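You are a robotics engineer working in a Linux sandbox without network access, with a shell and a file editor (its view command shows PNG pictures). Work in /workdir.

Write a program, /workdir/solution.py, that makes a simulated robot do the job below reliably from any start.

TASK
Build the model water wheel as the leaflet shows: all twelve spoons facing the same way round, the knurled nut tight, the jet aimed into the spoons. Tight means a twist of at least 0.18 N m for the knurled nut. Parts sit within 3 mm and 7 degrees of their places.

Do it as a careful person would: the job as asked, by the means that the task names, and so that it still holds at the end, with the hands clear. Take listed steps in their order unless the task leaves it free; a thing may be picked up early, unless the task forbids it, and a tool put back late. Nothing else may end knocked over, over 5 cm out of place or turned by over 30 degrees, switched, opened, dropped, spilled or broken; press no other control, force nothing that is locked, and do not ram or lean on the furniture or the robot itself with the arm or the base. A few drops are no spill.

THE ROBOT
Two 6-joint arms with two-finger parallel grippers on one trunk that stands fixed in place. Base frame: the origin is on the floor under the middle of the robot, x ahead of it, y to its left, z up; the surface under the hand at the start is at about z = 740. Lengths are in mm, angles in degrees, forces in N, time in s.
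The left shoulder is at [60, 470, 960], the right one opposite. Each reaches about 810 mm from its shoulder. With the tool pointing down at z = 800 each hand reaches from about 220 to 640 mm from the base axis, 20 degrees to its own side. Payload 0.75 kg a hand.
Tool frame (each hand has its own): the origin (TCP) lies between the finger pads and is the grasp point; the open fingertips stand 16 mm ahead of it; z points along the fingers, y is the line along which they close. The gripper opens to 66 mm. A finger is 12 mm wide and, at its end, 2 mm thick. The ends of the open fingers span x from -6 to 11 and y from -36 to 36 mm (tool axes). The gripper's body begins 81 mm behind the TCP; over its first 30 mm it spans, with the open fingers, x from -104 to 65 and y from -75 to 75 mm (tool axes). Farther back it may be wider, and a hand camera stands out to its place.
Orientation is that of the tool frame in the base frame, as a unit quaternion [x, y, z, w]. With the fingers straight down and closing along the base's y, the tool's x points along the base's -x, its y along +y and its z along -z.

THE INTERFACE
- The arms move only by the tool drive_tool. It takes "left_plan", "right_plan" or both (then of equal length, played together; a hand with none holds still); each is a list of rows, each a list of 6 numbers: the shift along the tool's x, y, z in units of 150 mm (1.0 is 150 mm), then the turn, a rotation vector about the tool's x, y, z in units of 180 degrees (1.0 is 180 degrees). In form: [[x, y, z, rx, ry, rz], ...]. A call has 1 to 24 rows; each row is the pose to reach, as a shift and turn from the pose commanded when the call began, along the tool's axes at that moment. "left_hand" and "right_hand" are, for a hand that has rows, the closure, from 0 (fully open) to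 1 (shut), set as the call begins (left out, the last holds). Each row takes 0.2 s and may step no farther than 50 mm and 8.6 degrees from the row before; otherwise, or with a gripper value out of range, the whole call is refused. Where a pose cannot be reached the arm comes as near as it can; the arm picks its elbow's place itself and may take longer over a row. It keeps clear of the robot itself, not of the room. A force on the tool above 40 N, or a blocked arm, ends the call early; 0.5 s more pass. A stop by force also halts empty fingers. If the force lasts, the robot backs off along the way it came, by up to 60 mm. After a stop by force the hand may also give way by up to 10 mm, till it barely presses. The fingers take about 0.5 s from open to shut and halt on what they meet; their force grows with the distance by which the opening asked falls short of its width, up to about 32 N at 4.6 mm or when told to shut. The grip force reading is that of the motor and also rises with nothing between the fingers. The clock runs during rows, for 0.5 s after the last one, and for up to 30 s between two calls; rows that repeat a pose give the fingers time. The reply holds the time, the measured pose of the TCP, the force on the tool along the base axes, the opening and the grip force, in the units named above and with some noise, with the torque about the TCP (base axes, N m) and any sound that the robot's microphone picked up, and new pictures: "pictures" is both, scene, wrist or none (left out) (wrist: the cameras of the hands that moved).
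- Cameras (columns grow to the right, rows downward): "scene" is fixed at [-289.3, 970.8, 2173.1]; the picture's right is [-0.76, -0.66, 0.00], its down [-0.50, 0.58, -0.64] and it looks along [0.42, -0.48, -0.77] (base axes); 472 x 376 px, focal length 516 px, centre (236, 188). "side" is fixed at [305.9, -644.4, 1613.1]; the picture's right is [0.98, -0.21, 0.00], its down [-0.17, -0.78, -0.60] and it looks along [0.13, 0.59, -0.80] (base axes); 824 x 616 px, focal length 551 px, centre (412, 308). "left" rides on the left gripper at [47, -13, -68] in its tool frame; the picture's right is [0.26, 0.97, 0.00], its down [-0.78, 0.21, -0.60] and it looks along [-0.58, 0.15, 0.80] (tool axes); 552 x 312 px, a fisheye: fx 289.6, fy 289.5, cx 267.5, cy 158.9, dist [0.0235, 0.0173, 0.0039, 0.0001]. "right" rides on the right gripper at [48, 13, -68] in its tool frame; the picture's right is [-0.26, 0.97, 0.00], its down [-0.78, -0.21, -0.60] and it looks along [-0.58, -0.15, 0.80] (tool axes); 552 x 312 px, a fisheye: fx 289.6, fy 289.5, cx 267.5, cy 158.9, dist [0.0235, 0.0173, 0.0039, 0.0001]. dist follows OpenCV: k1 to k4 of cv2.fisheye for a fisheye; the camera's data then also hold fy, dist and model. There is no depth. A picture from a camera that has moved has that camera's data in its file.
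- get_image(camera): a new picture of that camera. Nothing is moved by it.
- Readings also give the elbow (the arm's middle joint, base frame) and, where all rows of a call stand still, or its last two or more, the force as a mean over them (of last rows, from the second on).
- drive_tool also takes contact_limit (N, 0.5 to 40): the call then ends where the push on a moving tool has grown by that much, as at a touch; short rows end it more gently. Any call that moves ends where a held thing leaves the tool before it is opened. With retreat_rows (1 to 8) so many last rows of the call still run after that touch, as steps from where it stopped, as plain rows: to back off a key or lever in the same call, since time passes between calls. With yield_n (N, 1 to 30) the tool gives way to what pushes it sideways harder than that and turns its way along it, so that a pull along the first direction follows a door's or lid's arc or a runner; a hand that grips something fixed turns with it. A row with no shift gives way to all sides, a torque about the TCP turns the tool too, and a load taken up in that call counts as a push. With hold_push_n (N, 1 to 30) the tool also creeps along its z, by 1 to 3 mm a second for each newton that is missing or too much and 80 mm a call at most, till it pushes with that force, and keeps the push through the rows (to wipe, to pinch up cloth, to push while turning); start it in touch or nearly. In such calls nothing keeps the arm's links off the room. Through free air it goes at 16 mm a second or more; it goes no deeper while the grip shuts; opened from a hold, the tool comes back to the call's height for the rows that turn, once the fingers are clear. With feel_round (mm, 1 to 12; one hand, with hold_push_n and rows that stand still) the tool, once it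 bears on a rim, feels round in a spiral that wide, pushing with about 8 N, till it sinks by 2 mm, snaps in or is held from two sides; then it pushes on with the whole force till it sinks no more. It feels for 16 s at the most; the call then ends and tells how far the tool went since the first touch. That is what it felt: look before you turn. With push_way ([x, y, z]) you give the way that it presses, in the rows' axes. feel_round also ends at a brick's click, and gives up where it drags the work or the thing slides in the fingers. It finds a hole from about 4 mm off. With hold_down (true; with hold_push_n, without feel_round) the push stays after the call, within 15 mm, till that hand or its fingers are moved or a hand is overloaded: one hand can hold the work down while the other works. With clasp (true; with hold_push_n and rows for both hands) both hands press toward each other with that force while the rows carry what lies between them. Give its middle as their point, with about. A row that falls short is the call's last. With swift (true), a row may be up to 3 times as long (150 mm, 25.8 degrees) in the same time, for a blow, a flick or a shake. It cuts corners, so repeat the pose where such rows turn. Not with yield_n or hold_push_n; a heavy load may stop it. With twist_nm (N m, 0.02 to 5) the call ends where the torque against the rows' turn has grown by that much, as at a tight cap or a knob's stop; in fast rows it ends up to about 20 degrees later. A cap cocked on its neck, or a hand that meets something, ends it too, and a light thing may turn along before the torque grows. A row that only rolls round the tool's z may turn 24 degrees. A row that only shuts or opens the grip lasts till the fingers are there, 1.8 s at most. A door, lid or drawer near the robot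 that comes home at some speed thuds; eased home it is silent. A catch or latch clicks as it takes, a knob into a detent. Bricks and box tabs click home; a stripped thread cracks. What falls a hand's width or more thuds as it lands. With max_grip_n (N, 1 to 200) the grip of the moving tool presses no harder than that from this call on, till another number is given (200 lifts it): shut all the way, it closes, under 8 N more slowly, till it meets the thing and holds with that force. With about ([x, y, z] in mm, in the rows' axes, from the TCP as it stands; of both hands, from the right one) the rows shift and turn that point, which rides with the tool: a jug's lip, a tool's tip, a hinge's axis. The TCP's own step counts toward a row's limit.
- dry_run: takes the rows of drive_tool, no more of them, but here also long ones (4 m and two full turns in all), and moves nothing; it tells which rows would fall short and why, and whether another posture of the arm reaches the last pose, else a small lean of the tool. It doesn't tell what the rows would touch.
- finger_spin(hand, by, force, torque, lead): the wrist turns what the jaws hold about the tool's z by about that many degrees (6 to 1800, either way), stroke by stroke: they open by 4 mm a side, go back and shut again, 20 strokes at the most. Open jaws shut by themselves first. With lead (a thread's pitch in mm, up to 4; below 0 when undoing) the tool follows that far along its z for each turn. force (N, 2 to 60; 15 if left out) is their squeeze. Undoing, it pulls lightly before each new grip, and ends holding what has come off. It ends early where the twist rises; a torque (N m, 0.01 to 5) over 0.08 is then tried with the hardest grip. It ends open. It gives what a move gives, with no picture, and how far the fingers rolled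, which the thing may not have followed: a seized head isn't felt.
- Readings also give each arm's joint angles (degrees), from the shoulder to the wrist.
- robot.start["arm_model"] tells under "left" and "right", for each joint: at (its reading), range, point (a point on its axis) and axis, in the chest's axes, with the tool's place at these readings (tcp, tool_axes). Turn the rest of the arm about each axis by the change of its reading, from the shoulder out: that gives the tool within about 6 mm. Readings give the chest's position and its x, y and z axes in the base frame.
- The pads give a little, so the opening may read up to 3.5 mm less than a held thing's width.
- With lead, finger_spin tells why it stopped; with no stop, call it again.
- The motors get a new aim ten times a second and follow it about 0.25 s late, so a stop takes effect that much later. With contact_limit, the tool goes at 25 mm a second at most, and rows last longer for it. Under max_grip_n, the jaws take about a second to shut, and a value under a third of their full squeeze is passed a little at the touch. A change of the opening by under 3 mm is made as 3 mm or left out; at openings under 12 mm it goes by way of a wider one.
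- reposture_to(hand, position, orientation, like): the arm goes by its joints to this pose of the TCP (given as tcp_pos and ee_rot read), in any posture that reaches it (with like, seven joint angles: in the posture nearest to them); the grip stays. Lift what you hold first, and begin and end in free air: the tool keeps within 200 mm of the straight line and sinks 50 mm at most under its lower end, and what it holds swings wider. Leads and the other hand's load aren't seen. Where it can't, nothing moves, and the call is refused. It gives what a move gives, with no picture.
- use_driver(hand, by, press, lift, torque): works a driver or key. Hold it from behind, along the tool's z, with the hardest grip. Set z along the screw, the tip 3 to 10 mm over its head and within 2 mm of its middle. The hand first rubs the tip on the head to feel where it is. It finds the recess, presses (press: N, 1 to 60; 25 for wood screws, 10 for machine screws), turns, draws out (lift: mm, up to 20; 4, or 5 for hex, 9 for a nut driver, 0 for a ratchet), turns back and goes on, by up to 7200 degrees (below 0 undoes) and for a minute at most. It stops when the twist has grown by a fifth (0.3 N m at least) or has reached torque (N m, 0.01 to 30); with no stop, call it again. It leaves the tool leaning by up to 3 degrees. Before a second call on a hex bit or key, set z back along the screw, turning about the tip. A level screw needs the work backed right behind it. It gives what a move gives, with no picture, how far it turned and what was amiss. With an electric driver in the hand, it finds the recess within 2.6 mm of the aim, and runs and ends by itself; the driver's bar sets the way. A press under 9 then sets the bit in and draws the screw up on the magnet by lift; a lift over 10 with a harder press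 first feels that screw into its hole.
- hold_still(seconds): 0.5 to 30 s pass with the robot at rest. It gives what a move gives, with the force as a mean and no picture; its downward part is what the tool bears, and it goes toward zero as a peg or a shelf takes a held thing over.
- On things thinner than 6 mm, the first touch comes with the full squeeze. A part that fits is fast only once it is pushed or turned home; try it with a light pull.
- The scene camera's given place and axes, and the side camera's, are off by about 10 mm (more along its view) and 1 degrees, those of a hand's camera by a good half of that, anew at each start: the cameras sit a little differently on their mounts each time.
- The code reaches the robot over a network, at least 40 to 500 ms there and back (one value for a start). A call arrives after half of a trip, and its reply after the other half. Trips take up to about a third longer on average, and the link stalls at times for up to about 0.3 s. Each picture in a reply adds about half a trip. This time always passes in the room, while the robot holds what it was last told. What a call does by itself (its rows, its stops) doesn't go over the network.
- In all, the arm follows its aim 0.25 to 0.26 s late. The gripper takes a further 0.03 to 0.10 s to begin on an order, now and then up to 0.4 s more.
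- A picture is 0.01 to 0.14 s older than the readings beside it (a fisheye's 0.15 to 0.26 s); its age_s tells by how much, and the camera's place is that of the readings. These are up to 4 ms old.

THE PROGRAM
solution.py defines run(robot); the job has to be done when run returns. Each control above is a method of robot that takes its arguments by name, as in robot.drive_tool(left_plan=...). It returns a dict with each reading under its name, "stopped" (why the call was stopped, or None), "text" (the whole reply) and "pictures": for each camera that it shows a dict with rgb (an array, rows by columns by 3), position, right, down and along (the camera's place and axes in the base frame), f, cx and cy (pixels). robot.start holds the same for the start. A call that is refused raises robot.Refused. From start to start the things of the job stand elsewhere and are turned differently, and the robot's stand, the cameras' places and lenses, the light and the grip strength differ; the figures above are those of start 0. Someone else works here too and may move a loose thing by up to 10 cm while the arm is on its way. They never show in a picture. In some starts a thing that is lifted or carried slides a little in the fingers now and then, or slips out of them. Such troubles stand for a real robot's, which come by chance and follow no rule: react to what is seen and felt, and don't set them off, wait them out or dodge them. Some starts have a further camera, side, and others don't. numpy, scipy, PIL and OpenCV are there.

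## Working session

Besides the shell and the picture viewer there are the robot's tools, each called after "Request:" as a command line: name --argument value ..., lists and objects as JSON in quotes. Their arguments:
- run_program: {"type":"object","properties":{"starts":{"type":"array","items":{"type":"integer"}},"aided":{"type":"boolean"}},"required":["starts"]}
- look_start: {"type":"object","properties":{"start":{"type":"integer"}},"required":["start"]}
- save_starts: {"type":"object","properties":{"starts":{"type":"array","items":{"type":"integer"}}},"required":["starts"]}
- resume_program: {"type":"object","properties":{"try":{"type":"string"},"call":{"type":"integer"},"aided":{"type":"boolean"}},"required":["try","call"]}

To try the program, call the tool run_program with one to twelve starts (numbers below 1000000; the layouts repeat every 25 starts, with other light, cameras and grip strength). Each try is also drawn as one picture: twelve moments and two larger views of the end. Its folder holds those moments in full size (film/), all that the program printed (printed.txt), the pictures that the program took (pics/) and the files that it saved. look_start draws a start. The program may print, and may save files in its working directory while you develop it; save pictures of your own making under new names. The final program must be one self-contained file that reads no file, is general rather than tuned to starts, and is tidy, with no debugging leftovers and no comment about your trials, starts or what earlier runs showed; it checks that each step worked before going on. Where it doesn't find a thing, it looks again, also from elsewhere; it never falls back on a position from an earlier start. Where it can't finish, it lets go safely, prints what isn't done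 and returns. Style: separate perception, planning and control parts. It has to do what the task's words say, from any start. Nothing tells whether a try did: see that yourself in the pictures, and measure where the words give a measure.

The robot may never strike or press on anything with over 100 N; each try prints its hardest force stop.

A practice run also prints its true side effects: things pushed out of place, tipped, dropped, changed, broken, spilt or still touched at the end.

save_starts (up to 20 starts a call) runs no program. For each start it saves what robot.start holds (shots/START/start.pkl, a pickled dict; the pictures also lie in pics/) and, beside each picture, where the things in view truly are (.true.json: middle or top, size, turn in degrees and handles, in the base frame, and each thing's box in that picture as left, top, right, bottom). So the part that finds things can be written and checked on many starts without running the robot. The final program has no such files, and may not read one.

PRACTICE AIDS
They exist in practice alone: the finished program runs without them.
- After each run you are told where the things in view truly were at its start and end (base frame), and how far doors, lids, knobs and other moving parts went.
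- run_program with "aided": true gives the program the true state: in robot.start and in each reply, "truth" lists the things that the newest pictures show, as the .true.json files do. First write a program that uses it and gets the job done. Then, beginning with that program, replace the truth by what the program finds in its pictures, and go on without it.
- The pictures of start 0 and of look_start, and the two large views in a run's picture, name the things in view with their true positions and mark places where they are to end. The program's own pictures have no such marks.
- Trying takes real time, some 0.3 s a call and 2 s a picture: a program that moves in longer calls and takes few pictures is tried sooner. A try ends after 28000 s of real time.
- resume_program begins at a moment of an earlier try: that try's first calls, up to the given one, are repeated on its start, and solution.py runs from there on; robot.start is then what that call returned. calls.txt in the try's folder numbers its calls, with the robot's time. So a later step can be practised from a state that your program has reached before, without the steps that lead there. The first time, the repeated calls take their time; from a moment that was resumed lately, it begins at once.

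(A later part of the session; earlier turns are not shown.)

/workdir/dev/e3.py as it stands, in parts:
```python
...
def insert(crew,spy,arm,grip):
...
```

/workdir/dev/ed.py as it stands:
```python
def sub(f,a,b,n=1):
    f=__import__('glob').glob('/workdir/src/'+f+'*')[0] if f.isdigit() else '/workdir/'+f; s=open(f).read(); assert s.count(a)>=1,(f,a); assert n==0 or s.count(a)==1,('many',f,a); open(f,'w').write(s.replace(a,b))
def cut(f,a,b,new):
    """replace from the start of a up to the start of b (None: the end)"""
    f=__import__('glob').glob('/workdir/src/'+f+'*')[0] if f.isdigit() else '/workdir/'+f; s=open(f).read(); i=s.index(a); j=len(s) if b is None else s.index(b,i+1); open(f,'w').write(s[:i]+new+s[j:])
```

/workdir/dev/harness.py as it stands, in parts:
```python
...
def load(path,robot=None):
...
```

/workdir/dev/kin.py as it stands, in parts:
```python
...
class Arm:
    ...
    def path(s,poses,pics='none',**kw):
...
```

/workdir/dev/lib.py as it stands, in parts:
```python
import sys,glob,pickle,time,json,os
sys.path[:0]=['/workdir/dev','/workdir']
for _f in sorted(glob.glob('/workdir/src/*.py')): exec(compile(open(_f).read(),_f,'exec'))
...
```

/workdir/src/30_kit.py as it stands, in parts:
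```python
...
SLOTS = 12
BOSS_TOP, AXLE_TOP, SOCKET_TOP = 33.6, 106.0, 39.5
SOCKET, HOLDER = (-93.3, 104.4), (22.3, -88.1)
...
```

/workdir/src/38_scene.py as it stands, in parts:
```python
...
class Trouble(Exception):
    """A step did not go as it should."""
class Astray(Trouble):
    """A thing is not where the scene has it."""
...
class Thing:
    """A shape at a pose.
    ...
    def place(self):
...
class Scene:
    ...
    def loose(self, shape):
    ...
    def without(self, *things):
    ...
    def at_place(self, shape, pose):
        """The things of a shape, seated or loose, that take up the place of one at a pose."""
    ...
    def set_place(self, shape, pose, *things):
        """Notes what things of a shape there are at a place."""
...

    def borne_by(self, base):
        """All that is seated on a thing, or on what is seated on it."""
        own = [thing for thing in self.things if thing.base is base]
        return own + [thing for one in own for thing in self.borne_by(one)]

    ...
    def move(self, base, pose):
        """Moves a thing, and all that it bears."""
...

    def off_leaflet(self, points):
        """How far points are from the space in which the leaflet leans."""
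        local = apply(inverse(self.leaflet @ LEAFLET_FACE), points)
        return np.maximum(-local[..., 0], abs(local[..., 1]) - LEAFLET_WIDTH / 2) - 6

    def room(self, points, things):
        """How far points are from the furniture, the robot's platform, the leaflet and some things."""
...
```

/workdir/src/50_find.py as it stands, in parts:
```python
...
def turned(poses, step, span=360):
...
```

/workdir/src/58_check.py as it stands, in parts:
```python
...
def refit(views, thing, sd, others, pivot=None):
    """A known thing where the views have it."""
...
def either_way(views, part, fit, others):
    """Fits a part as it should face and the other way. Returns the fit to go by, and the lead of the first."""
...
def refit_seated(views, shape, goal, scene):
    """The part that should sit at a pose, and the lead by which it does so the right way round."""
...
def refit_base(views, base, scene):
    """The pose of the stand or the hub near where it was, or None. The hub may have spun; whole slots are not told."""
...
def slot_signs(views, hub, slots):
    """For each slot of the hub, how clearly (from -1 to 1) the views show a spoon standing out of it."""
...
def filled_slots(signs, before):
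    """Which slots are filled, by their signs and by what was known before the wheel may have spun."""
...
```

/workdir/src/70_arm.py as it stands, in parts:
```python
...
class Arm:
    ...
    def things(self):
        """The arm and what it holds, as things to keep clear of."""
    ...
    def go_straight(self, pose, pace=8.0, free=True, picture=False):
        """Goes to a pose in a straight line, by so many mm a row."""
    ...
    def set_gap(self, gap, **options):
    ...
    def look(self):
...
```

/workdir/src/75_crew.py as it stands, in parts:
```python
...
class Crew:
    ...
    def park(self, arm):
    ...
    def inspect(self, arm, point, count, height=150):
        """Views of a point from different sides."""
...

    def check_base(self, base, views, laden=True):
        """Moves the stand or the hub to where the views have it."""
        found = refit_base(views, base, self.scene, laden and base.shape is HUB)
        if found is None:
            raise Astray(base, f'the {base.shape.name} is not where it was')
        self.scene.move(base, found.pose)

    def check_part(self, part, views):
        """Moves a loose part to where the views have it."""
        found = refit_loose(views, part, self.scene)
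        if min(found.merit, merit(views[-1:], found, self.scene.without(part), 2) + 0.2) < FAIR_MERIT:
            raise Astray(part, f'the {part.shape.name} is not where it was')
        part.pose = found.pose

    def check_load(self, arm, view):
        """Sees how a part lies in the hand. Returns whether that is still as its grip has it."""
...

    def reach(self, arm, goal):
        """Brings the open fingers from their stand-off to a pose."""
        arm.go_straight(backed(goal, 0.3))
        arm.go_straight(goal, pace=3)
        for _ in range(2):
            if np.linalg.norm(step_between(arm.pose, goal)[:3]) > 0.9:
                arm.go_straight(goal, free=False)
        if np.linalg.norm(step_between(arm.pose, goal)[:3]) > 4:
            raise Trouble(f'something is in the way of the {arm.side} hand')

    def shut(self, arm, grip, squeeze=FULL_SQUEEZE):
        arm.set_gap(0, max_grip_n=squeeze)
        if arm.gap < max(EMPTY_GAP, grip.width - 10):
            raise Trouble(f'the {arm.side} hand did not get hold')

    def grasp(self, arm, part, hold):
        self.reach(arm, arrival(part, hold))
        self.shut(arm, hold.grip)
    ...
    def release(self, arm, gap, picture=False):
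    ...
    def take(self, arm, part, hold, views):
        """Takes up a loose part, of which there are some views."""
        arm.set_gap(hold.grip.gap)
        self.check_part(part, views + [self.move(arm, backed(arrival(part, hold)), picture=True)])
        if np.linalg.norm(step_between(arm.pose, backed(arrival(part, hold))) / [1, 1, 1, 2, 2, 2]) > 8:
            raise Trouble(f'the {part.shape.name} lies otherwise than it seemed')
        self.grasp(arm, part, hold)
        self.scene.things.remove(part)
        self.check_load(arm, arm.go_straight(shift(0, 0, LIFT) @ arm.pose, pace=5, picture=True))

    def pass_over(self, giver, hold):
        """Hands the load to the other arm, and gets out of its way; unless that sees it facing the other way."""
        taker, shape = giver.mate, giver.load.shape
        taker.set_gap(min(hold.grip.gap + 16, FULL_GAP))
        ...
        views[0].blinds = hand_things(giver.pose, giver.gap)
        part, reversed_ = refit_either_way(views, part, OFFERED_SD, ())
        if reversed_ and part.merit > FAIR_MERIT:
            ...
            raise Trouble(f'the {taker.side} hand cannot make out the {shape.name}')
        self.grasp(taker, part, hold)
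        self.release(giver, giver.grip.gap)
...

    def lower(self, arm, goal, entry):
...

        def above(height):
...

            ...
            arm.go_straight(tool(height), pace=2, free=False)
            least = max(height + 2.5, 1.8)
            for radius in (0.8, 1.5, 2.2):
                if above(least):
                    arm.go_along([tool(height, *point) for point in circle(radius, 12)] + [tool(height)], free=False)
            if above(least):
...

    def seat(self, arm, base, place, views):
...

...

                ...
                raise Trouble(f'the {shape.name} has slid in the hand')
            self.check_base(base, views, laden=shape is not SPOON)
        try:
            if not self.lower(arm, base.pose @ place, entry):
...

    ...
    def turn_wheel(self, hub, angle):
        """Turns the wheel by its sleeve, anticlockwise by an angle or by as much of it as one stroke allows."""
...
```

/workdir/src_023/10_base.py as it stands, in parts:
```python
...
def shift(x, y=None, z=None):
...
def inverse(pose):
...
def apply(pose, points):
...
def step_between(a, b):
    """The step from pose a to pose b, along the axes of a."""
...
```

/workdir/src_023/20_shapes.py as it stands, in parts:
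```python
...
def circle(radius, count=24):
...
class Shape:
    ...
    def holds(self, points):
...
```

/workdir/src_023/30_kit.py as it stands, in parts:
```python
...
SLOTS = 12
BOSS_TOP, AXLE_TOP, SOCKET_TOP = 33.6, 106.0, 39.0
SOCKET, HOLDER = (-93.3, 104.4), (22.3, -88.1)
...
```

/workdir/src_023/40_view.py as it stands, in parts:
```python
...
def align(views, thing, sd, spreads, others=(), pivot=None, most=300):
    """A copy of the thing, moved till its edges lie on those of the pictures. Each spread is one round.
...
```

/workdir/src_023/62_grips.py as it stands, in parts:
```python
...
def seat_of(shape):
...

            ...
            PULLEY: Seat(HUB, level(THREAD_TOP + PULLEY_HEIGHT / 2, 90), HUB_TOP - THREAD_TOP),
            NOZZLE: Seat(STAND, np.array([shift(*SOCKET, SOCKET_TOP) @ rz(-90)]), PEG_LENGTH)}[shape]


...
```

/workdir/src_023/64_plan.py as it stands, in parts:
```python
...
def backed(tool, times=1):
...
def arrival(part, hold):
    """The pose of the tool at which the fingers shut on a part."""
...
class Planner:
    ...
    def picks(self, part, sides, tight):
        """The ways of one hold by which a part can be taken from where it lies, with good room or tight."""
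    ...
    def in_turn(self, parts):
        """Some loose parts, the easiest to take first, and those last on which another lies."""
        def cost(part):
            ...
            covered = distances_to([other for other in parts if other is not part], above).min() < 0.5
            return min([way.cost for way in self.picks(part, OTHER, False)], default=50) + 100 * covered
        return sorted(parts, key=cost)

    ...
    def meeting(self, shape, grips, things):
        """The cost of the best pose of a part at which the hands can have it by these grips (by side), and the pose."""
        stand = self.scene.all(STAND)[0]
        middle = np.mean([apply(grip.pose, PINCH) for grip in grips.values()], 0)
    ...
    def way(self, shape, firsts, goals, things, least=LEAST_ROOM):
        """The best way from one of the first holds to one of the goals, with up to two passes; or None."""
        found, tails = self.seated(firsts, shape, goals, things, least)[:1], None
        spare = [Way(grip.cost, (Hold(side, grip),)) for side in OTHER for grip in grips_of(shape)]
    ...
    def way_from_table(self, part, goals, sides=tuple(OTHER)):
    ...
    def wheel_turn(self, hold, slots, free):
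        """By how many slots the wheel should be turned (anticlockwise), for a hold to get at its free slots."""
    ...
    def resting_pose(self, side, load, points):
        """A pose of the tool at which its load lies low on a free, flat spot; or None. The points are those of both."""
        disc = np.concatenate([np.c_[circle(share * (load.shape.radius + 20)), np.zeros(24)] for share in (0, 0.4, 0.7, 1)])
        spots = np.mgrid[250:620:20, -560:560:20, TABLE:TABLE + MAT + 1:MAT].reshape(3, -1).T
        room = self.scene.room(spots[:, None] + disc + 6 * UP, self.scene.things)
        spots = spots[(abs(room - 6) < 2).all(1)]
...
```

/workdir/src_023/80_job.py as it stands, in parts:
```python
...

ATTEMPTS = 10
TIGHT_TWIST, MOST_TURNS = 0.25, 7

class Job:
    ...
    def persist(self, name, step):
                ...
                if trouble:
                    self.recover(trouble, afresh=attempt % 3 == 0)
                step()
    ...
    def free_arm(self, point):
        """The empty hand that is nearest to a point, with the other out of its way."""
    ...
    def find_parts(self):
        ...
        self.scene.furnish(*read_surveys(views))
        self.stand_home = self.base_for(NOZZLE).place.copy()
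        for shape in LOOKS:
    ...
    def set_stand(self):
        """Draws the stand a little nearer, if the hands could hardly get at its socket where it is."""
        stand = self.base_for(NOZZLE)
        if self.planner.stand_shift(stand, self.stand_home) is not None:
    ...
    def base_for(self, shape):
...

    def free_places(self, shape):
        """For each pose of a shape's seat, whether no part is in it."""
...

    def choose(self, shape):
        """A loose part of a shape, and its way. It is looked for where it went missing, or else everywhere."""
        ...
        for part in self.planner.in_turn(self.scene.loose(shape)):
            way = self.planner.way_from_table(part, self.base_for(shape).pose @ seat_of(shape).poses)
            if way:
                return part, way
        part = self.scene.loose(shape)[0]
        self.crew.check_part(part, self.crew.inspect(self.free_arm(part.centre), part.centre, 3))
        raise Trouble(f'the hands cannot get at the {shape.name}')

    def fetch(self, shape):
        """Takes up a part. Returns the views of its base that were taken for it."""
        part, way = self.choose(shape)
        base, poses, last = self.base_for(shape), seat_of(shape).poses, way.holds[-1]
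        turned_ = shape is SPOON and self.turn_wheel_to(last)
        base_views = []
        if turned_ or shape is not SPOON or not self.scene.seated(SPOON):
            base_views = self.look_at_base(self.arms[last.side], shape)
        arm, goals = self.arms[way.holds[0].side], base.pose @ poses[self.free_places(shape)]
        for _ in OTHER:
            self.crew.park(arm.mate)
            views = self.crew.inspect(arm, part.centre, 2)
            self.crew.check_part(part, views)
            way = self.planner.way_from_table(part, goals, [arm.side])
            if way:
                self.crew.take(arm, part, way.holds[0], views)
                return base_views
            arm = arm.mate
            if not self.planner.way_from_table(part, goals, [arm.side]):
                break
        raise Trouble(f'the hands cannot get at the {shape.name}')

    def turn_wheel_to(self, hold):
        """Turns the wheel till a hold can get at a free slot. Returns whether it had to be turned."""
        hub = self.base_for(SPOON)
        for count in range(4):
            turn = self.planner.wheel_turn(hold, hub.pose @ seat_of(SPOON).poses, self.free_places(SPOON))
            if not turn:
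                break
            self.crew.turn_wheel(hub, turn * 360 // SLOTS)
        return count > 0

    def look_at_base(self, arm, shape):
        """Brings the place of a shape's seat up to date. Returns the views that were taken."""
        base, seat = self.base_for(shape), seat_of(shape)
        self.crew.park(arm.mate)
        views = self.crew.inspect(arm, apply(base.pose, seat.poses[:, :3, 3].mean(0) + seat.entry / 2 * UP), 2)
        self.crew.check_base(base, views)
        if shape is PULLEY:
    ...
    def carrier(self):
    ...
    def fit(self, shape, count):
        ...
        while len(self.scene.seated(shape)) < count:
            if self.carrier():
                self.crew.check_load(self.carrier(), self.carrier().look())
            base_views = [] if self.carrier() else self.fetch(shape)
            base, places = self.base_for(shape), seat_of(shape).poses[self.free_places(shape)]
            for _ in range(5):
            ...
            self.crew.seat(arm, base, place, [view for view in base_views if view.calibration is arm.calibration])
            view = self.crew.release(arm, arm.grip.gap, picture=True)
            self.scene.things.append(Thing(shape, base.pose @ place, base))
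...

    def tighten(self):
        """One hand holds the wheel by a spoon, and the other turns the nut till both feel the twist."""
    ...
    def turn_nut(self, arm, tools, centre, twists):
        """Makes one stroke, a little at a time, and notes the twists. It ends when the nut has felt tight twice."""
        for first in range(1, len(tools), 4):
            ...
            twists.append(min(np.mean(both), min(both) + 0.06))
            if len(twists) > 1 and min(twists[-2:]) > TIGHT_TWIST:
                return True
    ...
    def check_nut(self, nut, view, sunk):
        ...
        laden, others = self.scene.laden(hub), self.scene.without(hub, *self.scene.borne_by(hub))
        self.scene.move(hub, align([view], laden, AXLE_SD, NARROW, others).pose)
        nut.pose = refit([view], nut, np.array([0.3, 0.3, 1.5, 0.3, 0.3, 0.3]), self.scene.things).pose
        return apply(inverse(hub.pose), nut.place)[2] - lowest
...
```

```bash
cd /workdir && cat > /tmp/e2.py <<'E'
import sys; sys.path.insert(0,'/workdir/dev')
from ed import *
sub('30',"106.0, 39.5","106.0, 39.0")
sub('62',"shift(*SOCKET, SOCKET_TOP) @ rz(-90)","shift(*SOCKET, SOCKET_TOP + 0.6) @ rz(-90)")
sub('64',"stand = self.scene.all(STAND)[0]","stand = self.scene.stand")
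sub('64','''        """Some loose parts, the easiest to take first, and those last on which another lies."""''','''        """Some loose parts: those on the wheel first, then the easiest to take; those last on which another lies."""''')
sub('64','''            return min([way.cost for way in self.picks(part, OTHER, False)], default=50) + 100 * covered''',
'''            ease = min([way.cost for way in self.picks(part, OTHER, False)], default=50)
            return ease + 200 * covered - 100 * self.scene.on_wheel(part)''')
sub('64','''        found, tails = self.seated(firsts''','''        if not len(goals):
            return None
        found, tails = self.seated(firsts''')
cut('64','''        disc = np.concatenate(''','''        room = self.scene.room(spots''','''        radius = load.shape.radius + 20
        disc = np.concatenate([np.c_[circle(share * radius), np.zeros(24)] for share in (0, 0.4, 0.7, 1)])
        (x0, y0), (x1, y1) = self.scene.bounds + [[radius + 40], [-radius - 40]]
        spots = np.mgrid[x0:x1:15, y0:y1:15, TABLE:TABLE + MAT + 1:MAT].reshape(3, -1).T
''')
sub('38','''    def borne_by(self, base):''','''    def on_wheel(self, thing):
        offset = thing.centre - self.stand.place
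        return np.linalg.norm(offset[:2]) < 110 and offset[2] > BOSS_TOP

    def borne_by(self, base):''')
# crew
cut('75','''    def check_base(''','''    def check_part(''','''    def check_base(self, base, views):
        """Moves the stand or the hub, and all that is joined to it, to where the views have it."""
        pose, stand = refit_base(views, base, self.scene), self.scene.stand
        if pose is None:
            raise Astray(base, f'the {base.shape.name} is not where it was')
        self.scene.move(stand, shift(pose[:3, 3] - base.place) @ stand.pose)
        self.scene.move(base, pose)
        if base.shape is HUB and not self.scene.seated(COVER):
            self.count_spoons(base, views)

    def count_spoons(self, hub, views):
        """Notes which slots are filled. A spoon that counts as loose stays so, even in a slot."""
        slots = hub.pose @ seat_of(SPOON).poses
        bases = [[spoon.base for spoon in self.scene.at_place(SPOON, slot)] for slot in slots]
        seated, clear = np.array([(hub in some, None not in some) for some in bases]).T
        filled = clear & filled_slots(clear * slot_signs(views, hub, slots), seated)
        others = self.scene.without(*self.scene.seated(SPOON))
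        self.scene.things[:] = others + [Thing(SPOON, slot, hub) for slot in slots[filled]]

''')
cut('75','''    def reach(''','''    def shut(''','''    def reach(self, arm, goal):
        """Brings the open fingers from their stand-off to a pose. If they land on something, they try beside it."""
        def miss():
            return np.linalg.norm(step_between(arm.pose, aim)[:3])

        for aside in (0, -1.5, 1.5, -3, 3):
            aim = goal @ shift(0, aside, 0)
            arm.go_straight(backed(aim, 0.3))
            arm.go_straight(aim, pace=3, free=not aside)
            for _ in range(2):
                if miss() > 0.9:
                    arm.go_straight(aim, free=False)
            if miss() < 3.5:
                return
        raise Trouble(f'something is in the way of the {arm.side} hand')

''')
sub('75','''        self.grasp(arm, part, hold)
        self.scene.things.remove(part)
        self.check_load(arm, arm.go_straight(shift(0, 0, LIFT) @ arm.pose, pace=5, picture=True))
''','''        self.grasp(arm, part, hold)
        self.scene.things.remove(part)
        axle = self.scene.stand.place + AXLE_TOP * UP
        threaded = np.linalg.norm((part.centre - axle)[:2]) < 15
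        lift = max(LIFT, threaded * (axle[2] + 20 - apply(part.pose, part.shape.corners)[:, 2].min()))
        self.check_load(arm, arm.go_straight(shift(0, 0, lift) @ arm.pose, pace=5, picture=True))
''')
cut('75','''        part, reversed_ = refit_either_way''','''        self.grasp(taker, part, hold)''','''        part, lead = either_way(views, part, partial(refit_offered, views, giver.pose), ())
        if lead > -DOUBT:
            taker.set_gap(hold.grip.gap)
            views.append(taker.go_straight(backed(arrival(part, hold)), picture=True))
            views[1].blinds = views[0].blinds
            part = refit(views, part, SEATED_SD, ())
        if part.merit < FAIR_MERIT:
            raise Trouble(f'the {taker.side} hand cannot make out the {shape.name}')
        if lead <= -DOUBT:
            giver.load.pose = giver.load.pose @ TELLTALES[shape][0]
            giver.grip = giver.grip._replace(pose=inverse(giver.load.pose))
            return
''')
sub('75','''            least = max(height + 2.5, 1.8)
            for radius in (0.8, 1.5, 2.2):
                if above(least):
''','''            for radius in (0.8, 1.5, 2.2):
                if above(max(height + 2.5, 1.8)):
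''')
sub('75',"            if above(least):\n                return False","            if above(max(height, 0) + 3.5):\n                return False")
sub('75','''            self.check_base(base, views, laden=shape is not SPOON)
''','''            self.check_base(base, views)
            if self.scene.at_place(shape, base.pose @ place):
                raise Trouble(f'the place for the {shape.name} is taken')
''')
# job
sub('80',"ATTEMPTS = 10\nTIGHT_TWIST, MOST_TURNS = 0.25, 7","ATTEMPTS = 14\nTIGHT_TWIST, MOST_TURNS = 0.2, 7")
sub('80',"afresh=attempt % 3 == 0","afresh=attempt % 5 == 0")
sub('80',"self.stand_home = self.base_for(NOZZLE).place.copy()","self.stand_home = self.scene.stand.place.copy()")
sub('80',"stand = self.base_for(NOZZLE)","stand = self.scene.stand")
sub('80',"stand = self.scene.all(STAND)[0]","stand = self.scene.stand")
cut('80','''    def free_places(''','''    def choose(''','''    def places_for(self, shape):
        return self.base_for(shape).pose @ seat_of(shape).poses

    def free_places(self, shape, part=None):
        """For each place of a shape's seat, whether it is free, or will be once a part has been taken."""
        return np.array([all(thing is part for thing in self.scene.at_place(shape, pose)) for pose in self.places_for(shape)])

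''')
sub('80',"way = self.planner.way_from_table(part, self.base_for(shape).pose @ seat_of(shape).poses)","way = self.planner.way_from_table(part, self.places_for(shape))")
sub('80','''        part = self.scene.loose(shape)[0]
        self.crew.check_part(''','''        part = self.scene.loose(shape)[0]
        self.look_at_base(self.free_arm(self.places_for(shape)[0, :3, 3]), shape)
        self.crew.check_part(''')
cut('80','''    def fetch(''','''    def look_at_base(''','''    def fetch(self, shape):
        """Takes up a part. Returns the views of its base that were taken for it."""
        part, way = self.choose(shape)
        base_views, last = [], way.holds[-1]
        if shape is not SPOON or not self.scene.seated(SPOON):
            base_views = self.look_at_base(self.arms[last.side], shape)
        if shape is SPOON and not self.scene.on_wheel(part):
            base_views = self.turn_wheel_to(last) or base_views

        def way_for(hand):
            places = self.places_for(shape)
            return (self.planner.way_from_table(part, places[self.free_places(shape, part)], [hand.side])
                    or self.scene.on_wheel(part) and self.planner.way_from_table(part, places, [hand.side]))

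        first = self.arms[way.holds[0].side]
        for arm in (first, first.mate):
            if arm is first or way_for(arm):
                self.crew.park(arm.mate)
                views = self.crew.inspect(arm, part.centre, 2)
                self.crew.check_part(part, views)
                way = way_for(arm)
                if way:
                    self.crew.take(arm, part, way.holds[0], views)
                    return base_views
        raise Trouble(f'the hands cannot get at the {shape.name}')

    def turn_wheel_to(self, hold):
        """Turns the wheel till a hold can get at a free slot. Returns the views taken after that, if it was turned."""
        views = []
        for _ in range(4):
            turn = self.planner.wheel_turn(hold, self.places_for(SPOON), self.free_places(SPOON))
            if not turn:
                break
            self.crew.turn_wheel(self.base_for(SPOON), turn * 360 // SLOTS)
            views = self.look_at_base(self.arms[hold.side], SPOON)
        return views

''')
sub('80','''            if self.carrier():
                self.crew.check_load(self.carrier(), self.carrier().look())
            base_views = [] if self.carrier() else self.fetch(shape)
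''','''            if self.carrier():
                self.crew.check_load(self.carrier(), self.carrier().look())
            base_views = self.look_at_base(self.carrier(), shape) if self.carrier() else self.fetch(shape)
''')
cut('80','''            view = self.crew.release(arm, arm.grip.gap, picture=True)''','''    def tighten(''','''            self.check_seated(arm, shape, place, [self.crew.release(arm, arm.grip.gap, picture=True)])

    def check_seated(self, arm, shape, place, views):
        """Checks that a part is in a place on its base, from more sides if some views leave doubt."""
        base = self.base_for(shape)
        part = Thing(shape, base.pose @ place)
        self.scene.set_place(shape, part.pose, part)
        found, lead = refit_seated(views, shape, part.pose, self.scene)
        if lead < DOUBT:
            views = self.crew.inspect(arm, part.centre, 2)
            self.crew.check_base(base, views)
            self.scene.things.remove(part)
            found, lead = refit_seated(views, shape, base.pose @ place, self.scene)
        if lead < -DOUBT:
            self.scene.set_place(shape, base.pose @ place, found)
            self.crew.check_part(found, views)
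            raise Trouble(f'the {shape.name} is not in its place')
        self.scene.set_place(shape, base.pose @ place, Thing(shape, base.pose @ place, base))

    def check_spoons(self):
        """Looks the wheel over; spoons that are not in their slots are fitted again."""
        self.fit(SPOON, SLOTS)
        hub = self.base_for(SPOON)
        arm = self.free_arm(hub.centre)
        views = self.crew.inspect(arm, hub.centre, 4, 190)
        self.crew.check_base(hub, views)
        if len(self.scene.seated(SPOON)) < SLOTS:
            raise Trouble('a slot is empty')
        for slot in seat_of(SPOON).poses:
            self.check_seated(arm, SPOON, slot, views)

''')
sub('80',"It ends when the nut has felt tight twice.","It ends when the nut has clearly felt tight.")
sub('80',"if len(twists) > 1 and min(twists[-2:]) > TIGHT_TWIST:","if sum(max(twist - TIGHT_TWIST, 0) for twist in twists) > 0.15:")
sub('80',"        self.scene.move(hub, align([view], laden, AXLE_SD, NARROW, others).pose)\n","        self.scene.move_base(hub, align([view], laden, AXLE_SD, NARROW, others).pose)\n")
sub('75','''        pose, stand = refit_base(views, base, self.scene), self.scene.stand
''','''        pose = refit_base(views, base, self.scene)
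''')
sub('75','''        self.scene.move(stand, shift(pose[:3, 3] - base.place) @ stand.pose)
        self.scene.move(base, pose)
''','''        self.scene.move_base(base, pose)
''')
sub('38','''    def off_leaflet(''','''    def move_base(self, base, pose):
        """Moves the stand, or the hub and the stand with it."""
        self.move(self.stand, shift(pose[:3, 3] - base.place) @ self.stand.pose)
        self.move(base, pose)

    def off_leaflet(''')
E
python3 /tmp/e2.py && cat dev/dry.py
```

```text
"""dry run of the whole Job with an ideal robot and no perception"""
import os; os.chdir('/tmp')
from main import *
import main
OUT=[]; main.log=lambda *a:OUT.append(' '.join(str(np.round(x,1) if isinstance(x,(np.ndarray,float)) else x) for x in a))
class Fake:
    class Refused(Exception): pass
    def __init__(s,C):
        s.cmd={k:shift(330,-300*INWARD[k],1000)@pointing(0,0,0) for k in OTHER}; s.gap={k:66. for k in OTHER}; s.width=dict(s.gap); s.n=s.rows=s.pics=0; s.job=None; s.hits=[]
        s.start=s.reply(); s.start['pictures']={k:(lambda c:dict(position=c[:3,3],right=c[:3,0],down=c[:3,1],along=c[:3,2]))(s.meas(k)@C[k].mount) for k in OTHER}
    def meas(s,k):
        j=solve_joints(k,s.cmd[k]); m=s.job.arms[k].load.shape.mass if s.job and s.job.arms[k].load else 0; return tool_pose(k,j+sag_and_friction(k,j,m)[0])
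    def reply(s):
        s.n+=1; r={'stopped':None,'text':''}
        for k in OTHER:
            p=s.meas(k); r.update({k+'_tcp_pos':p[:3,3],k+'_ee_rot':Rotation.from_matrix(p[:3,:3]).as_quat(),k+'_finger_gap':s.gap[k],k+'_contact_force':[0,0,0],k+'_ft_torque':[0,0,0]})
        return r
    def drive_tool(s,**a):
        for k in OTHER:
            if k+'_plan' in a:
                rows=[s.cmd[k]@nudge(np.array(r)*ROW_UNITS) for r in a[k+'_plan']]; assert len(rows)<=24; s.rows+=len(rows)
                J=solve_joints(k,np.array(rows)); lo=np.array([-175,-104,2,-175,3,-175]); hi=np.array([175,70,178,175,126,175])
                if not np.all((J>lo)&(J<hi)): main.log('!RANGE',k,J.min(0),J.max(0))
                s.cmd[k]=rows[-1]; s.gap[k]=66*(1-a[k+'_hand']) if a[k+'_hand']<1 else s.width[k]
        s.pics+=a.get('pictures')=='wrist'
        return s.reply()
    def reposture_to(s,hand,position,like,orientation):
        s.cmd[hand]=shift(position); s.cmd[hand][:3,:3]=Rotation.from_quat(orientation).as_matrix(); return s.reply()
    def hold_still(s,seconds): return s.reply()
    def get_image(s,camera): return s.reply()
class V:
    def __init__(s,arm): s.calibration=arm.calibration; s.tool=arm.pose
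Arm.view_of=lambda s,r:V(s)
Crew.check_base=Crew.check_part=lambda *a,**k:None
Crew.check_load=lambda *a:True
lib.sits=lambda *a:True; lib.refit=lambda v,t,*a:t; lib.refit_either_way=lambda v,t,*a:(t,False); lib.refit_square=lambda v,h,s:h.pose
@patch(Crew,'shut')
def _(old,s,arm,grip,*a): arm.robot.width[arm.side]=grip.width; return old(s,arm,grip,*a)
def check_nut(s,nut,view,sunk):
    h=max(apply(inverse(nut.base.pose),nut.place)[2]-sunk,43.85); nut.pose=nut.base.pose@shift(0,0,h); F.tight=h<43.9; return h-43.85
Job.check_nut=check_nut
Arm.twist_about=lambda s,p:F.tight*(0.3 if s.gap>20 else -0.3)
@patch(Crew,'move')
def _(old,s,arm,pose,*a,**k):
    if arm.load is not None and arm.load.shape.mass>0.1 or arm.load is not None and arm.load.shape is COVER:
        r=plan_route(s.scene,arm,arm.calibration.joints(pose),s.obstacles(arm)) or []; P=[arm.joints]+r
        t=max([angle_between((arm.calibration.tool(j)@arm.load.pose)[:3,2],UP) for a_,b_ in zip(P,P[1:]) for j in np.linspace(a_,b_,20)],default=0)
        if t>20: main.log('!TILT',arm.load.shape.name,round(t))
    return old(s,arm,pose,*a,**k)
for st in map(int,sys.argv[1:]):
    _,C,sc,P=load_scene(st); F=Fake(C); F.tight=False; job=Job(F); F.job=job; OUT.clear(); t=time.time()
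    for k in C: job.arms[k].calibration.errors=C[k].errors
    job.scene.__dict__.update(sc.__dict__); job.stand_home=sc.all(STAND)[0].place.copy(); job.search=lambda *a:False; done=[]; lib.ATTEMPTS=3; lib.print=lambda *a:main.log('!',*a)
    for name,step in job.steps()[1:]:
        main.log('STEP',name,F.n)
        if name=='check the spoons' and len(job.scene.seated(SPOON))<12: continue
        if not job.persist(name,step): main.log('!FAILED',name)
    open(f'/workdir/v/dry{st}.txt','w').write('\n'.join(OUT))
    print(st,f'{time.time()-t:.0f}s calls {F.n} rows {F.rows} pics {F.pics} turns',sum('turn_wheel' in l for l in OUT),'; '.join(dict.fromkeys(l for l in OUT if l[0]=='!'))[:400],flush=True)
```

```bash
cd /workdir; ls; wc -l src/*.py
```

```text
__pycache__
build.py
dev
geo.py
log.txt
mont.py
old
pics
runs
shots
solution.py
src
src_023
start0
tools_truth.py
v
   140 src/10_base.py
   237 src/20_shapes.py
    92 src/30_kit.py
   107 src/35_robot.py
   143 src/38_scene.py
   229 src/40_view.py
   261 src/50_find.py
   127 src/55_calibrate.py
   141 src/58_check.py
    97 src/60_space.py
    98 src/62_grips.py
   299 src/64_plan.py
   150 src/70_arm.py
   257 src/75_crew.py
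   311 src/80_job.py
  2689 total
```

```bash
cd /workdir; cat src/58*.py; cat dev/main.py
```

```text
# ----------------------------------------------------------------------------------------------------------------
# Perception: checking on known things
# ----------------------------------------------------------------------------------------------------------------

POOR_MERIT = 0.55
LOOSE_SD = np.array([3, 3, 2, 5, 5, 5])
BASE_SD = np.array([3, 3, 1, 0.3, 0.3, 3])
SEATED_SD = np.array([2, 2, 2, 3, 3, 3])
HELD_SD = np.array([2, 0.3, 2, 3, 3, 1.5])
OFFERED_SD = np.array([3, 3, 3, 4, 4, 4])
AXLE_SD = np.array([1, 1, 0.3, 0.1, 0.1, 1])
NARROW, WIDE = (2.4, 1.5, 1.2), (7, 4.5, 2.4, 1.5, 1.2)

# The turn by which a part faces the wrong way, and the piece of it that tells. A lead within DOUBT tells nothing.
TELLTALES = {SPOON: (rx(180), BOWL), NOZZLE: (rz(180), NOZZLE)}
DOUBT = 6.0


def fitted(views, start, sd, spreads, others, pivot=None, handicap=0.0):
    found = align(views, start, sd, spreads, others, pivot)
    found.merit = merit(views, found, others, 1.5) - handicap
    return found


def refit(views, thing, sd, others, pivot=None):
    """A known thing where the views have it."""
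    return best_of([fitted(views, thing, sd, NARROW, others, pivot), fitted(views, thing, sd, WIDE, others, pivot, 0.01)])


def refit_loose(views, part, scene):
    """A loose part near where it was."""
    others = scene.without(part)
    found = refit(views, part, LOOSE_SD, others)
    found.merit -= unrest(found, others)
    return found if found.merit > GOOD_MERIT + 0.15 else best_of([found, settle(views, part, others)])


def refit_held(view, shape, grip, others):
    """A part in the hand that took a view, by a grip from which it may have slid; a spoon may have rolled over."""
    pinch, pose = view.tool @ shift(PINCH - 2 * UP), view.tool @ inverse(grip.pose)
    bare = copy.copy(view)
    bare.blinds = []
    fits = [refit([bare], Thing(shape, pose), HELD_SD, others, pinch)]
    if fits[0].merit < GOOD_MERIT:
        rolled = shape is SPOON and abs(view.gap + 1 - grip.width) > 3
        starts = [Thing(shape, pinch @ shift(x, 0, z) @ ry(angle) @ inverse(pinch) @ pose @ rx(roll)) for x, z, angle, roll
                  in itertools.product((-6, 0, 6), (-4, 0, 4), range(-60, 61, 10), (0, 90, 270) if rolled else (0,))]
        starts.sort(key=lambda start: -merit([bare], start, others, 5))
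        fits += [fitted([bare], start, HELD_SD, WIDE, others, pinch, 0.04 if rolled else 0.14) for start in starts[:8]]
    return best_of(fits)


def refit_offered(views, tool, part):
    """A part that the other hand holds at a pose of its tool. It may have pivoted, and the arms may disagree."""
    pinch, sight = tool @ shift(PINCH - 2 * UP), unit(part.centre - views[-1].place)
    aside = unit(cross(sight, part.pose[:3, 0]))
    steps = list(itertools.product(np.arange(-6, 7, 1.5), (-4, 0, 4), range(-24, 25, 2)))
    moves = np.array([shift(a * aside + b * cross(aside, sight)) @ pinch @ ry(angle) @ inverse(pinch)
                      for a, b, angle in steps])
    fits = [fitted(views, part.at(moves[k] @ part.pose), OFFERED_SD, NARROW, (), handicap=0.002 * abs(steps[k][2]))
            for k in np.argsort(-edge_scores(views, part, moves))[:8]]
    return best_of([refit(views, part, OFFERED_SD, ()), *fits])


def evidence(views, thing, others):
    """How many more edges of a thing the views show than chance would."""
    total = 0.0
    for view, trace in trace_all(views, thing, others, None):
        apart = np.unique((trace.pixels // 4).astype(int) @ [1000, 1], return_index=True)[1]
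        total += (support(view, trace, 1.2)[apart] - 0.4).sum()
    return total


def either_way(views, part, fit, others):
    """Fits a part as it should face and the other way. Returns the fit to go by, and the lead of the first."""
    if part.shape not in TELLTALES:
        return fit(part), np.inf
    turn, telltale = TELLTALES[part.shape]
    fits = fit(part), fit(part.at(part.pose @ turn))
    own, other = (40 * found.merit + evidence(views, Thing(telltale, found.pose), others) for found in fits)
    return fits[int(own - other < -DOUBT)], own - other


def deviation(shape, pose, other):
    """How far apart two poses of a shape are, in mm and in degrees. A round part may turn about its axis."""
    distance = np.linalg.norm(apply(pose, shape.centre) - apply(other, shape.centre))
    if shape in (WASHER, HUB, COVER, NUT):
        return distance, angle_between(pose[:3, 2], other[:3, 2])
    return distance, np.linalg.norm(step_between(pose, other)[3:])


def refit_seated(views, shape, goal, scene):
    """The part that should sit at a pose, and the lead by which it does so the right way round."""
    others = scene.without(*scene.at_place(shape, goal))
    found, lead = either_way(views, Thing(shape, goal), partial(refit, views, sd=SEATED_SD, others=others), others)
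    too_low = max((apply(goal, shape.centre) - found.centre)[2], 0)
    distance, angle = deviation(shape, shift(too_low * UP) @ found.pose, goal)
    return found, lead if found.merit > POOR_MERIT and distance < 3.5 and angle < 7 else -np.inf


def refit_base(views, base, scene):
    """The pose of the stand or the hub near where it was, or None. The hub may have spun; whole slots are not told."""
    raised = scene.stand.place[2] - TABLE
    pose = shift(0, 0, np.clip(raised, -2.5, 2.5) - raised) @ levelled(base.pose)
    start, others = base.at(pose), scene.without(base)
    if base.shape is HUB and scene.seated(COVER):
        start, others = scene.laden(base).at(pose), scene.without(base, *scene.borne_by(base))
    found = refit(views, start, BASE_SD, others)
    if base.shape is HUB:
        spun = [fitted(views, found.at(found.pose @ rz(yaw)), BASE_SD, WIDE, others, None, 0.01) for yaw in (10, 20)]
        found = best_of([found, *spun])
    last = edge_support(views[-1:], found, others, 1.5)
    if edge_share(views, found, others, 1.5) < 0.4 or (len(last) > 40 and last.mean() < 0.35):
        return None
    turn = heading((inverse(pose) @ found.pose)[:2, 0])
    return found.pose @ rz(wrap(turn, 360 / SLOTS) - turn)


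def refit_square(views, hub, scene):
    """The pose of the hub's square end. The slots leave three ways open in which it may be turned."""
    poses = [hub.pose @ rz(360 / SLOTS * k) for k in range(3)]
    return best_of([refit(views, Thing(SQUARE, pose), AXLE_SD, scene.without(hub)) for pose in poses]).pose


def slot_signs(views, hub, slots):
    """For each slot of the hub, how clearly (from -1 to 1) the views show a spoon standing out of it."""
    paddles, signs = [Thing(PADDLE, slot) for slot in slots], []
    for paddle in paddles:
        edges = edge_support(views, paddle, [hub, *paddles], 1.5)
        likeness = edges.mean() + 0.7 * tint_share(views, paddle, brass, [hub, *paddles])
        signs.append(np.clip((likeness - 0.46) / 0.15, -1, 1) * ramp(len(edges), 20, 80))
    return np.array(signs)


def filled_slots(signs, before):
    """Which slots are filled, by their signs and by what was known before the wheel may have spun."""
    def likelihood(count):
        return signs @ np.roll(before, count) - 0.7 * (count != 0) - 0.02 * abs(count)

    before = np.roll(before, max(range(-SLOTS // 2, SLOTS // 2), key=likelihood))
    return np.where(abs(signs) > 0.7, signs > 0, before)
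"""dev runner: the real Job with logging, snapshots, checkpoints. RESUME='run_dir/ck_x.pkl' resumes."""
from lib import *
import lib, copyreg, traceback, resource
def _shape(name,k): return [v for v in vars(lib).values() if isinstance(v,Shape) and v.name==name][k]
def _red(sh):
    same=[v for v in vars(lib).values() if isinstance(v,Shape) and v.name==sh.name]; return _shape,(sh.name,[id(v) for v in same].index(id(sh)))
copyreg.pickle(Shape,_red)
View.__getstate__=lambda s:{**s.__dict__,'tensors':{},'rgb':None,'free':None}
View.__copy__=lambda s:(lambda v:(v.__dict__.update(s.__dict__),v)[1])(View.__new__(View))
from t9 import wdesc
class Spy:
    def __init__(s,r): s.r=r; s.start=r.start; s.n=0; s.last=r.start; s.seen=None
    def __getstate__(s): return {'n':s.n}
    def __setstate__(s,d): s.__dict__.update(d)
    def __getattr__(s,name):
        if name.startswith('__') or name=='r': raise AttributeError(name)
        if name=='Refused': return s.r.Refused
        def f(**k):
            rep=getattr(s.r,name)(**k); s.n+=1; s.last=rep; s.seen=rep.get('truth') or s.seen
            for w in ('thud','crack','click'):
                if w in rep['text']: log('SOUND',w)
            return rep
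        return f
S=[None]
def log(*a):
    with open('log.txt','a') as f: print(S[0].n if S[0] else 0,*[np.round(x,1) if isinstance(x,np.ndarray) else f'{x:.2f}' if isinstance(x,float) else x for x in a],file=f)
def patch(owner,name):
    def deco(f):
        old=getattr(owner,name); setattr(owner,name,lambda *a,**k:f(old,*a,**k))
    return deco
def caller(skip=('<lambda>','_')):
    return [f.name for f in traceback.extract_stack()[:-1] if '/src/' in f.filename and f.name not in ('refit_either_way','<genexpr>','<listcomp>')][-1]
@patch(Arm,'view_of')
def _(old,s,reply):
    v=old(s,reply); v.n=S[0].n; return v
@patch(lib,'refit')
def _(old,views,thing,sd,others,guesses=(),pivot=None,**k):
    t=time.process_time(); f=old(views,thing,sd,others,guesses,pivot,**k); tag=caller().replace('refit_','').replace('<listcomp>','list')
    st=np.r_[f.centre-thing.centre,step_between(thing.pose,f.pose)[3:]]
    log(' ',tag,thing.shape.name,views[-1].calibration.side[0],len(views),'m',float(f.merit),st,f'{time.process_time()-t:.1f}s')
    if not glob.glob(f'o{S[0].n:04d}_{tag}_{thing.shape.name}*'): cv2.imwrite(f'o{S[0].n:04d}_{tag}_{thing.shape.name}.jpg',overlay(views[-1],f.pieces(),1.5,[o for o in others if o is not thing]),[1,80])
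    with open('refits.pkl','ab') as o: pickle.dump((S[0].n,tag,views,thing,sd,list(others),pivot,f),o)
    return f
@patch(Planner,'way')
def _(old,s,shape,*a,**k):
    t=time.process_time(); w=old(s,shape,*a,**k); log('  way',caller()[4:],wdesc(shape,w),f'{time.process_time()-t:.1f}s'); return w
@patch(Crew,'shut')
def _(old,s,arm,grip,*a):
    try: old(s,arm,grip,*a)
    finally: log('  shut',arm.side[0],'gap',float(arm.gap),'of',grip.width)
@patch(Crew,'reach')
def _(old,s,arm,goal):
    try: old(s,arm,goal)
    finally: log('  reach',step_between(arm.pose,goal))
@patch(Crew,'lower')
def _(old,s,arm,goal,entry):
    follow=arm.follow; out=[]
    def f(aims,*a,**k):
        r=follow(aims,*a,**k); d=apply(inverse(goal),(arm.pose@arm.load.pose)[:3,3]); out.append(('o' if len(aims)>12 else '')+f'{d[0]:.1f},{d[1]:.1f},{(arm.pose@arm.load.pose-goal)[2,3]:.1f}'); return r
    arm.follow=f
    try: return old(s,arm,goal,entry)
    finally: del arm.follow; log('  lower',' '.join(out))
@patch(Crew,'turn_wheel')
def _(old,s,hub,angle): log('  turn_wheel',angle); return old(s,hub,angle)
@patch(Crew,'draw_stand')
def _(old,s,arm,stand,move):
    p=stand.place.copy(); old(s,arm,stand,move); log('! draw',move,stand.place-p)
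@patch(Crew,'put_down')
def _(old,s,arm): log('  put_down'); return old(s,arm)
@patch(Arm,'twist_about')
def _(old,s,p):
    t=old(s,p); TW.append(f'{t*100:.0f}'); return t
TW=[]
@patch(Job,'check_nut')
def _(old,s,*a):
    g=old(s,*a); log('  nut gap',float(g),'twists',' '.join(TW)); TW.clear(); return g
@patch(lib,'find')
def _(old,views,shape,*a,**k):
    t=time.process_time(); f=old(views,shape,*a,**k); log('  find',shape.name,' '.join(f'{x.merit:.2f}' for x in f),f[0].centre if len(f)==1 else '',f'{time.process_time()-t:.0f}s'); return f
@patch(Job,'choose')
def _(old,s,shape):
    part,way=old(s,shape); log('  chose',shape.name,part.centre); return part,way
@patch(Job,'recover')
def _(old,s,trouble,**k):
    log('TROUBLE',trouble); 
    if S[0] and S[0].seen: pickle.dump(S[0].seen,open(f'truth{S[0].n}.pkl','wb'))
    return old(s,trouble,**k)
def start(robot,resume=None,upto=99,spoons=13):
    skip=False
    if resume:
        job,spy,index=pickle.load(open('/workdir/runs/'+resume,'rb')); spy.r=robot; spy.start=spy.last=robot.start; spy.seen=None
    else: spy=Spy(robot); job=Job(spy); index=0
    S[0]=spy; steps=job.steps(); t0=time.time()
    for k,(name,step) in list(enumerate(steps))[index:upto]:
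        if 3<k<17 and (skip or k-3>spoons): continue
        log('STEP',k,name,f'{time.time()-t0:.0f}s')
        try: ok=job.persist(name,step)
        except Exception: log(traceback.format_exc()); print(traceback.format_exc()[-600:]); ok=False
        skip|=not ok
        if not ok:
            log('FAILED',name); print('NOT DONE',name); job.persist(*steps[-1])
            if k<4: break
        pickle.dump((job,spy,k+1),open(f'ck_{k+1}.pkl','wb'))
    log('END',f'cpu {time.process_time():.0f}s wall {time.time()-t0:.0f}s mem {resource.getrusage(0).ru_maxrss//1024}MB')
```

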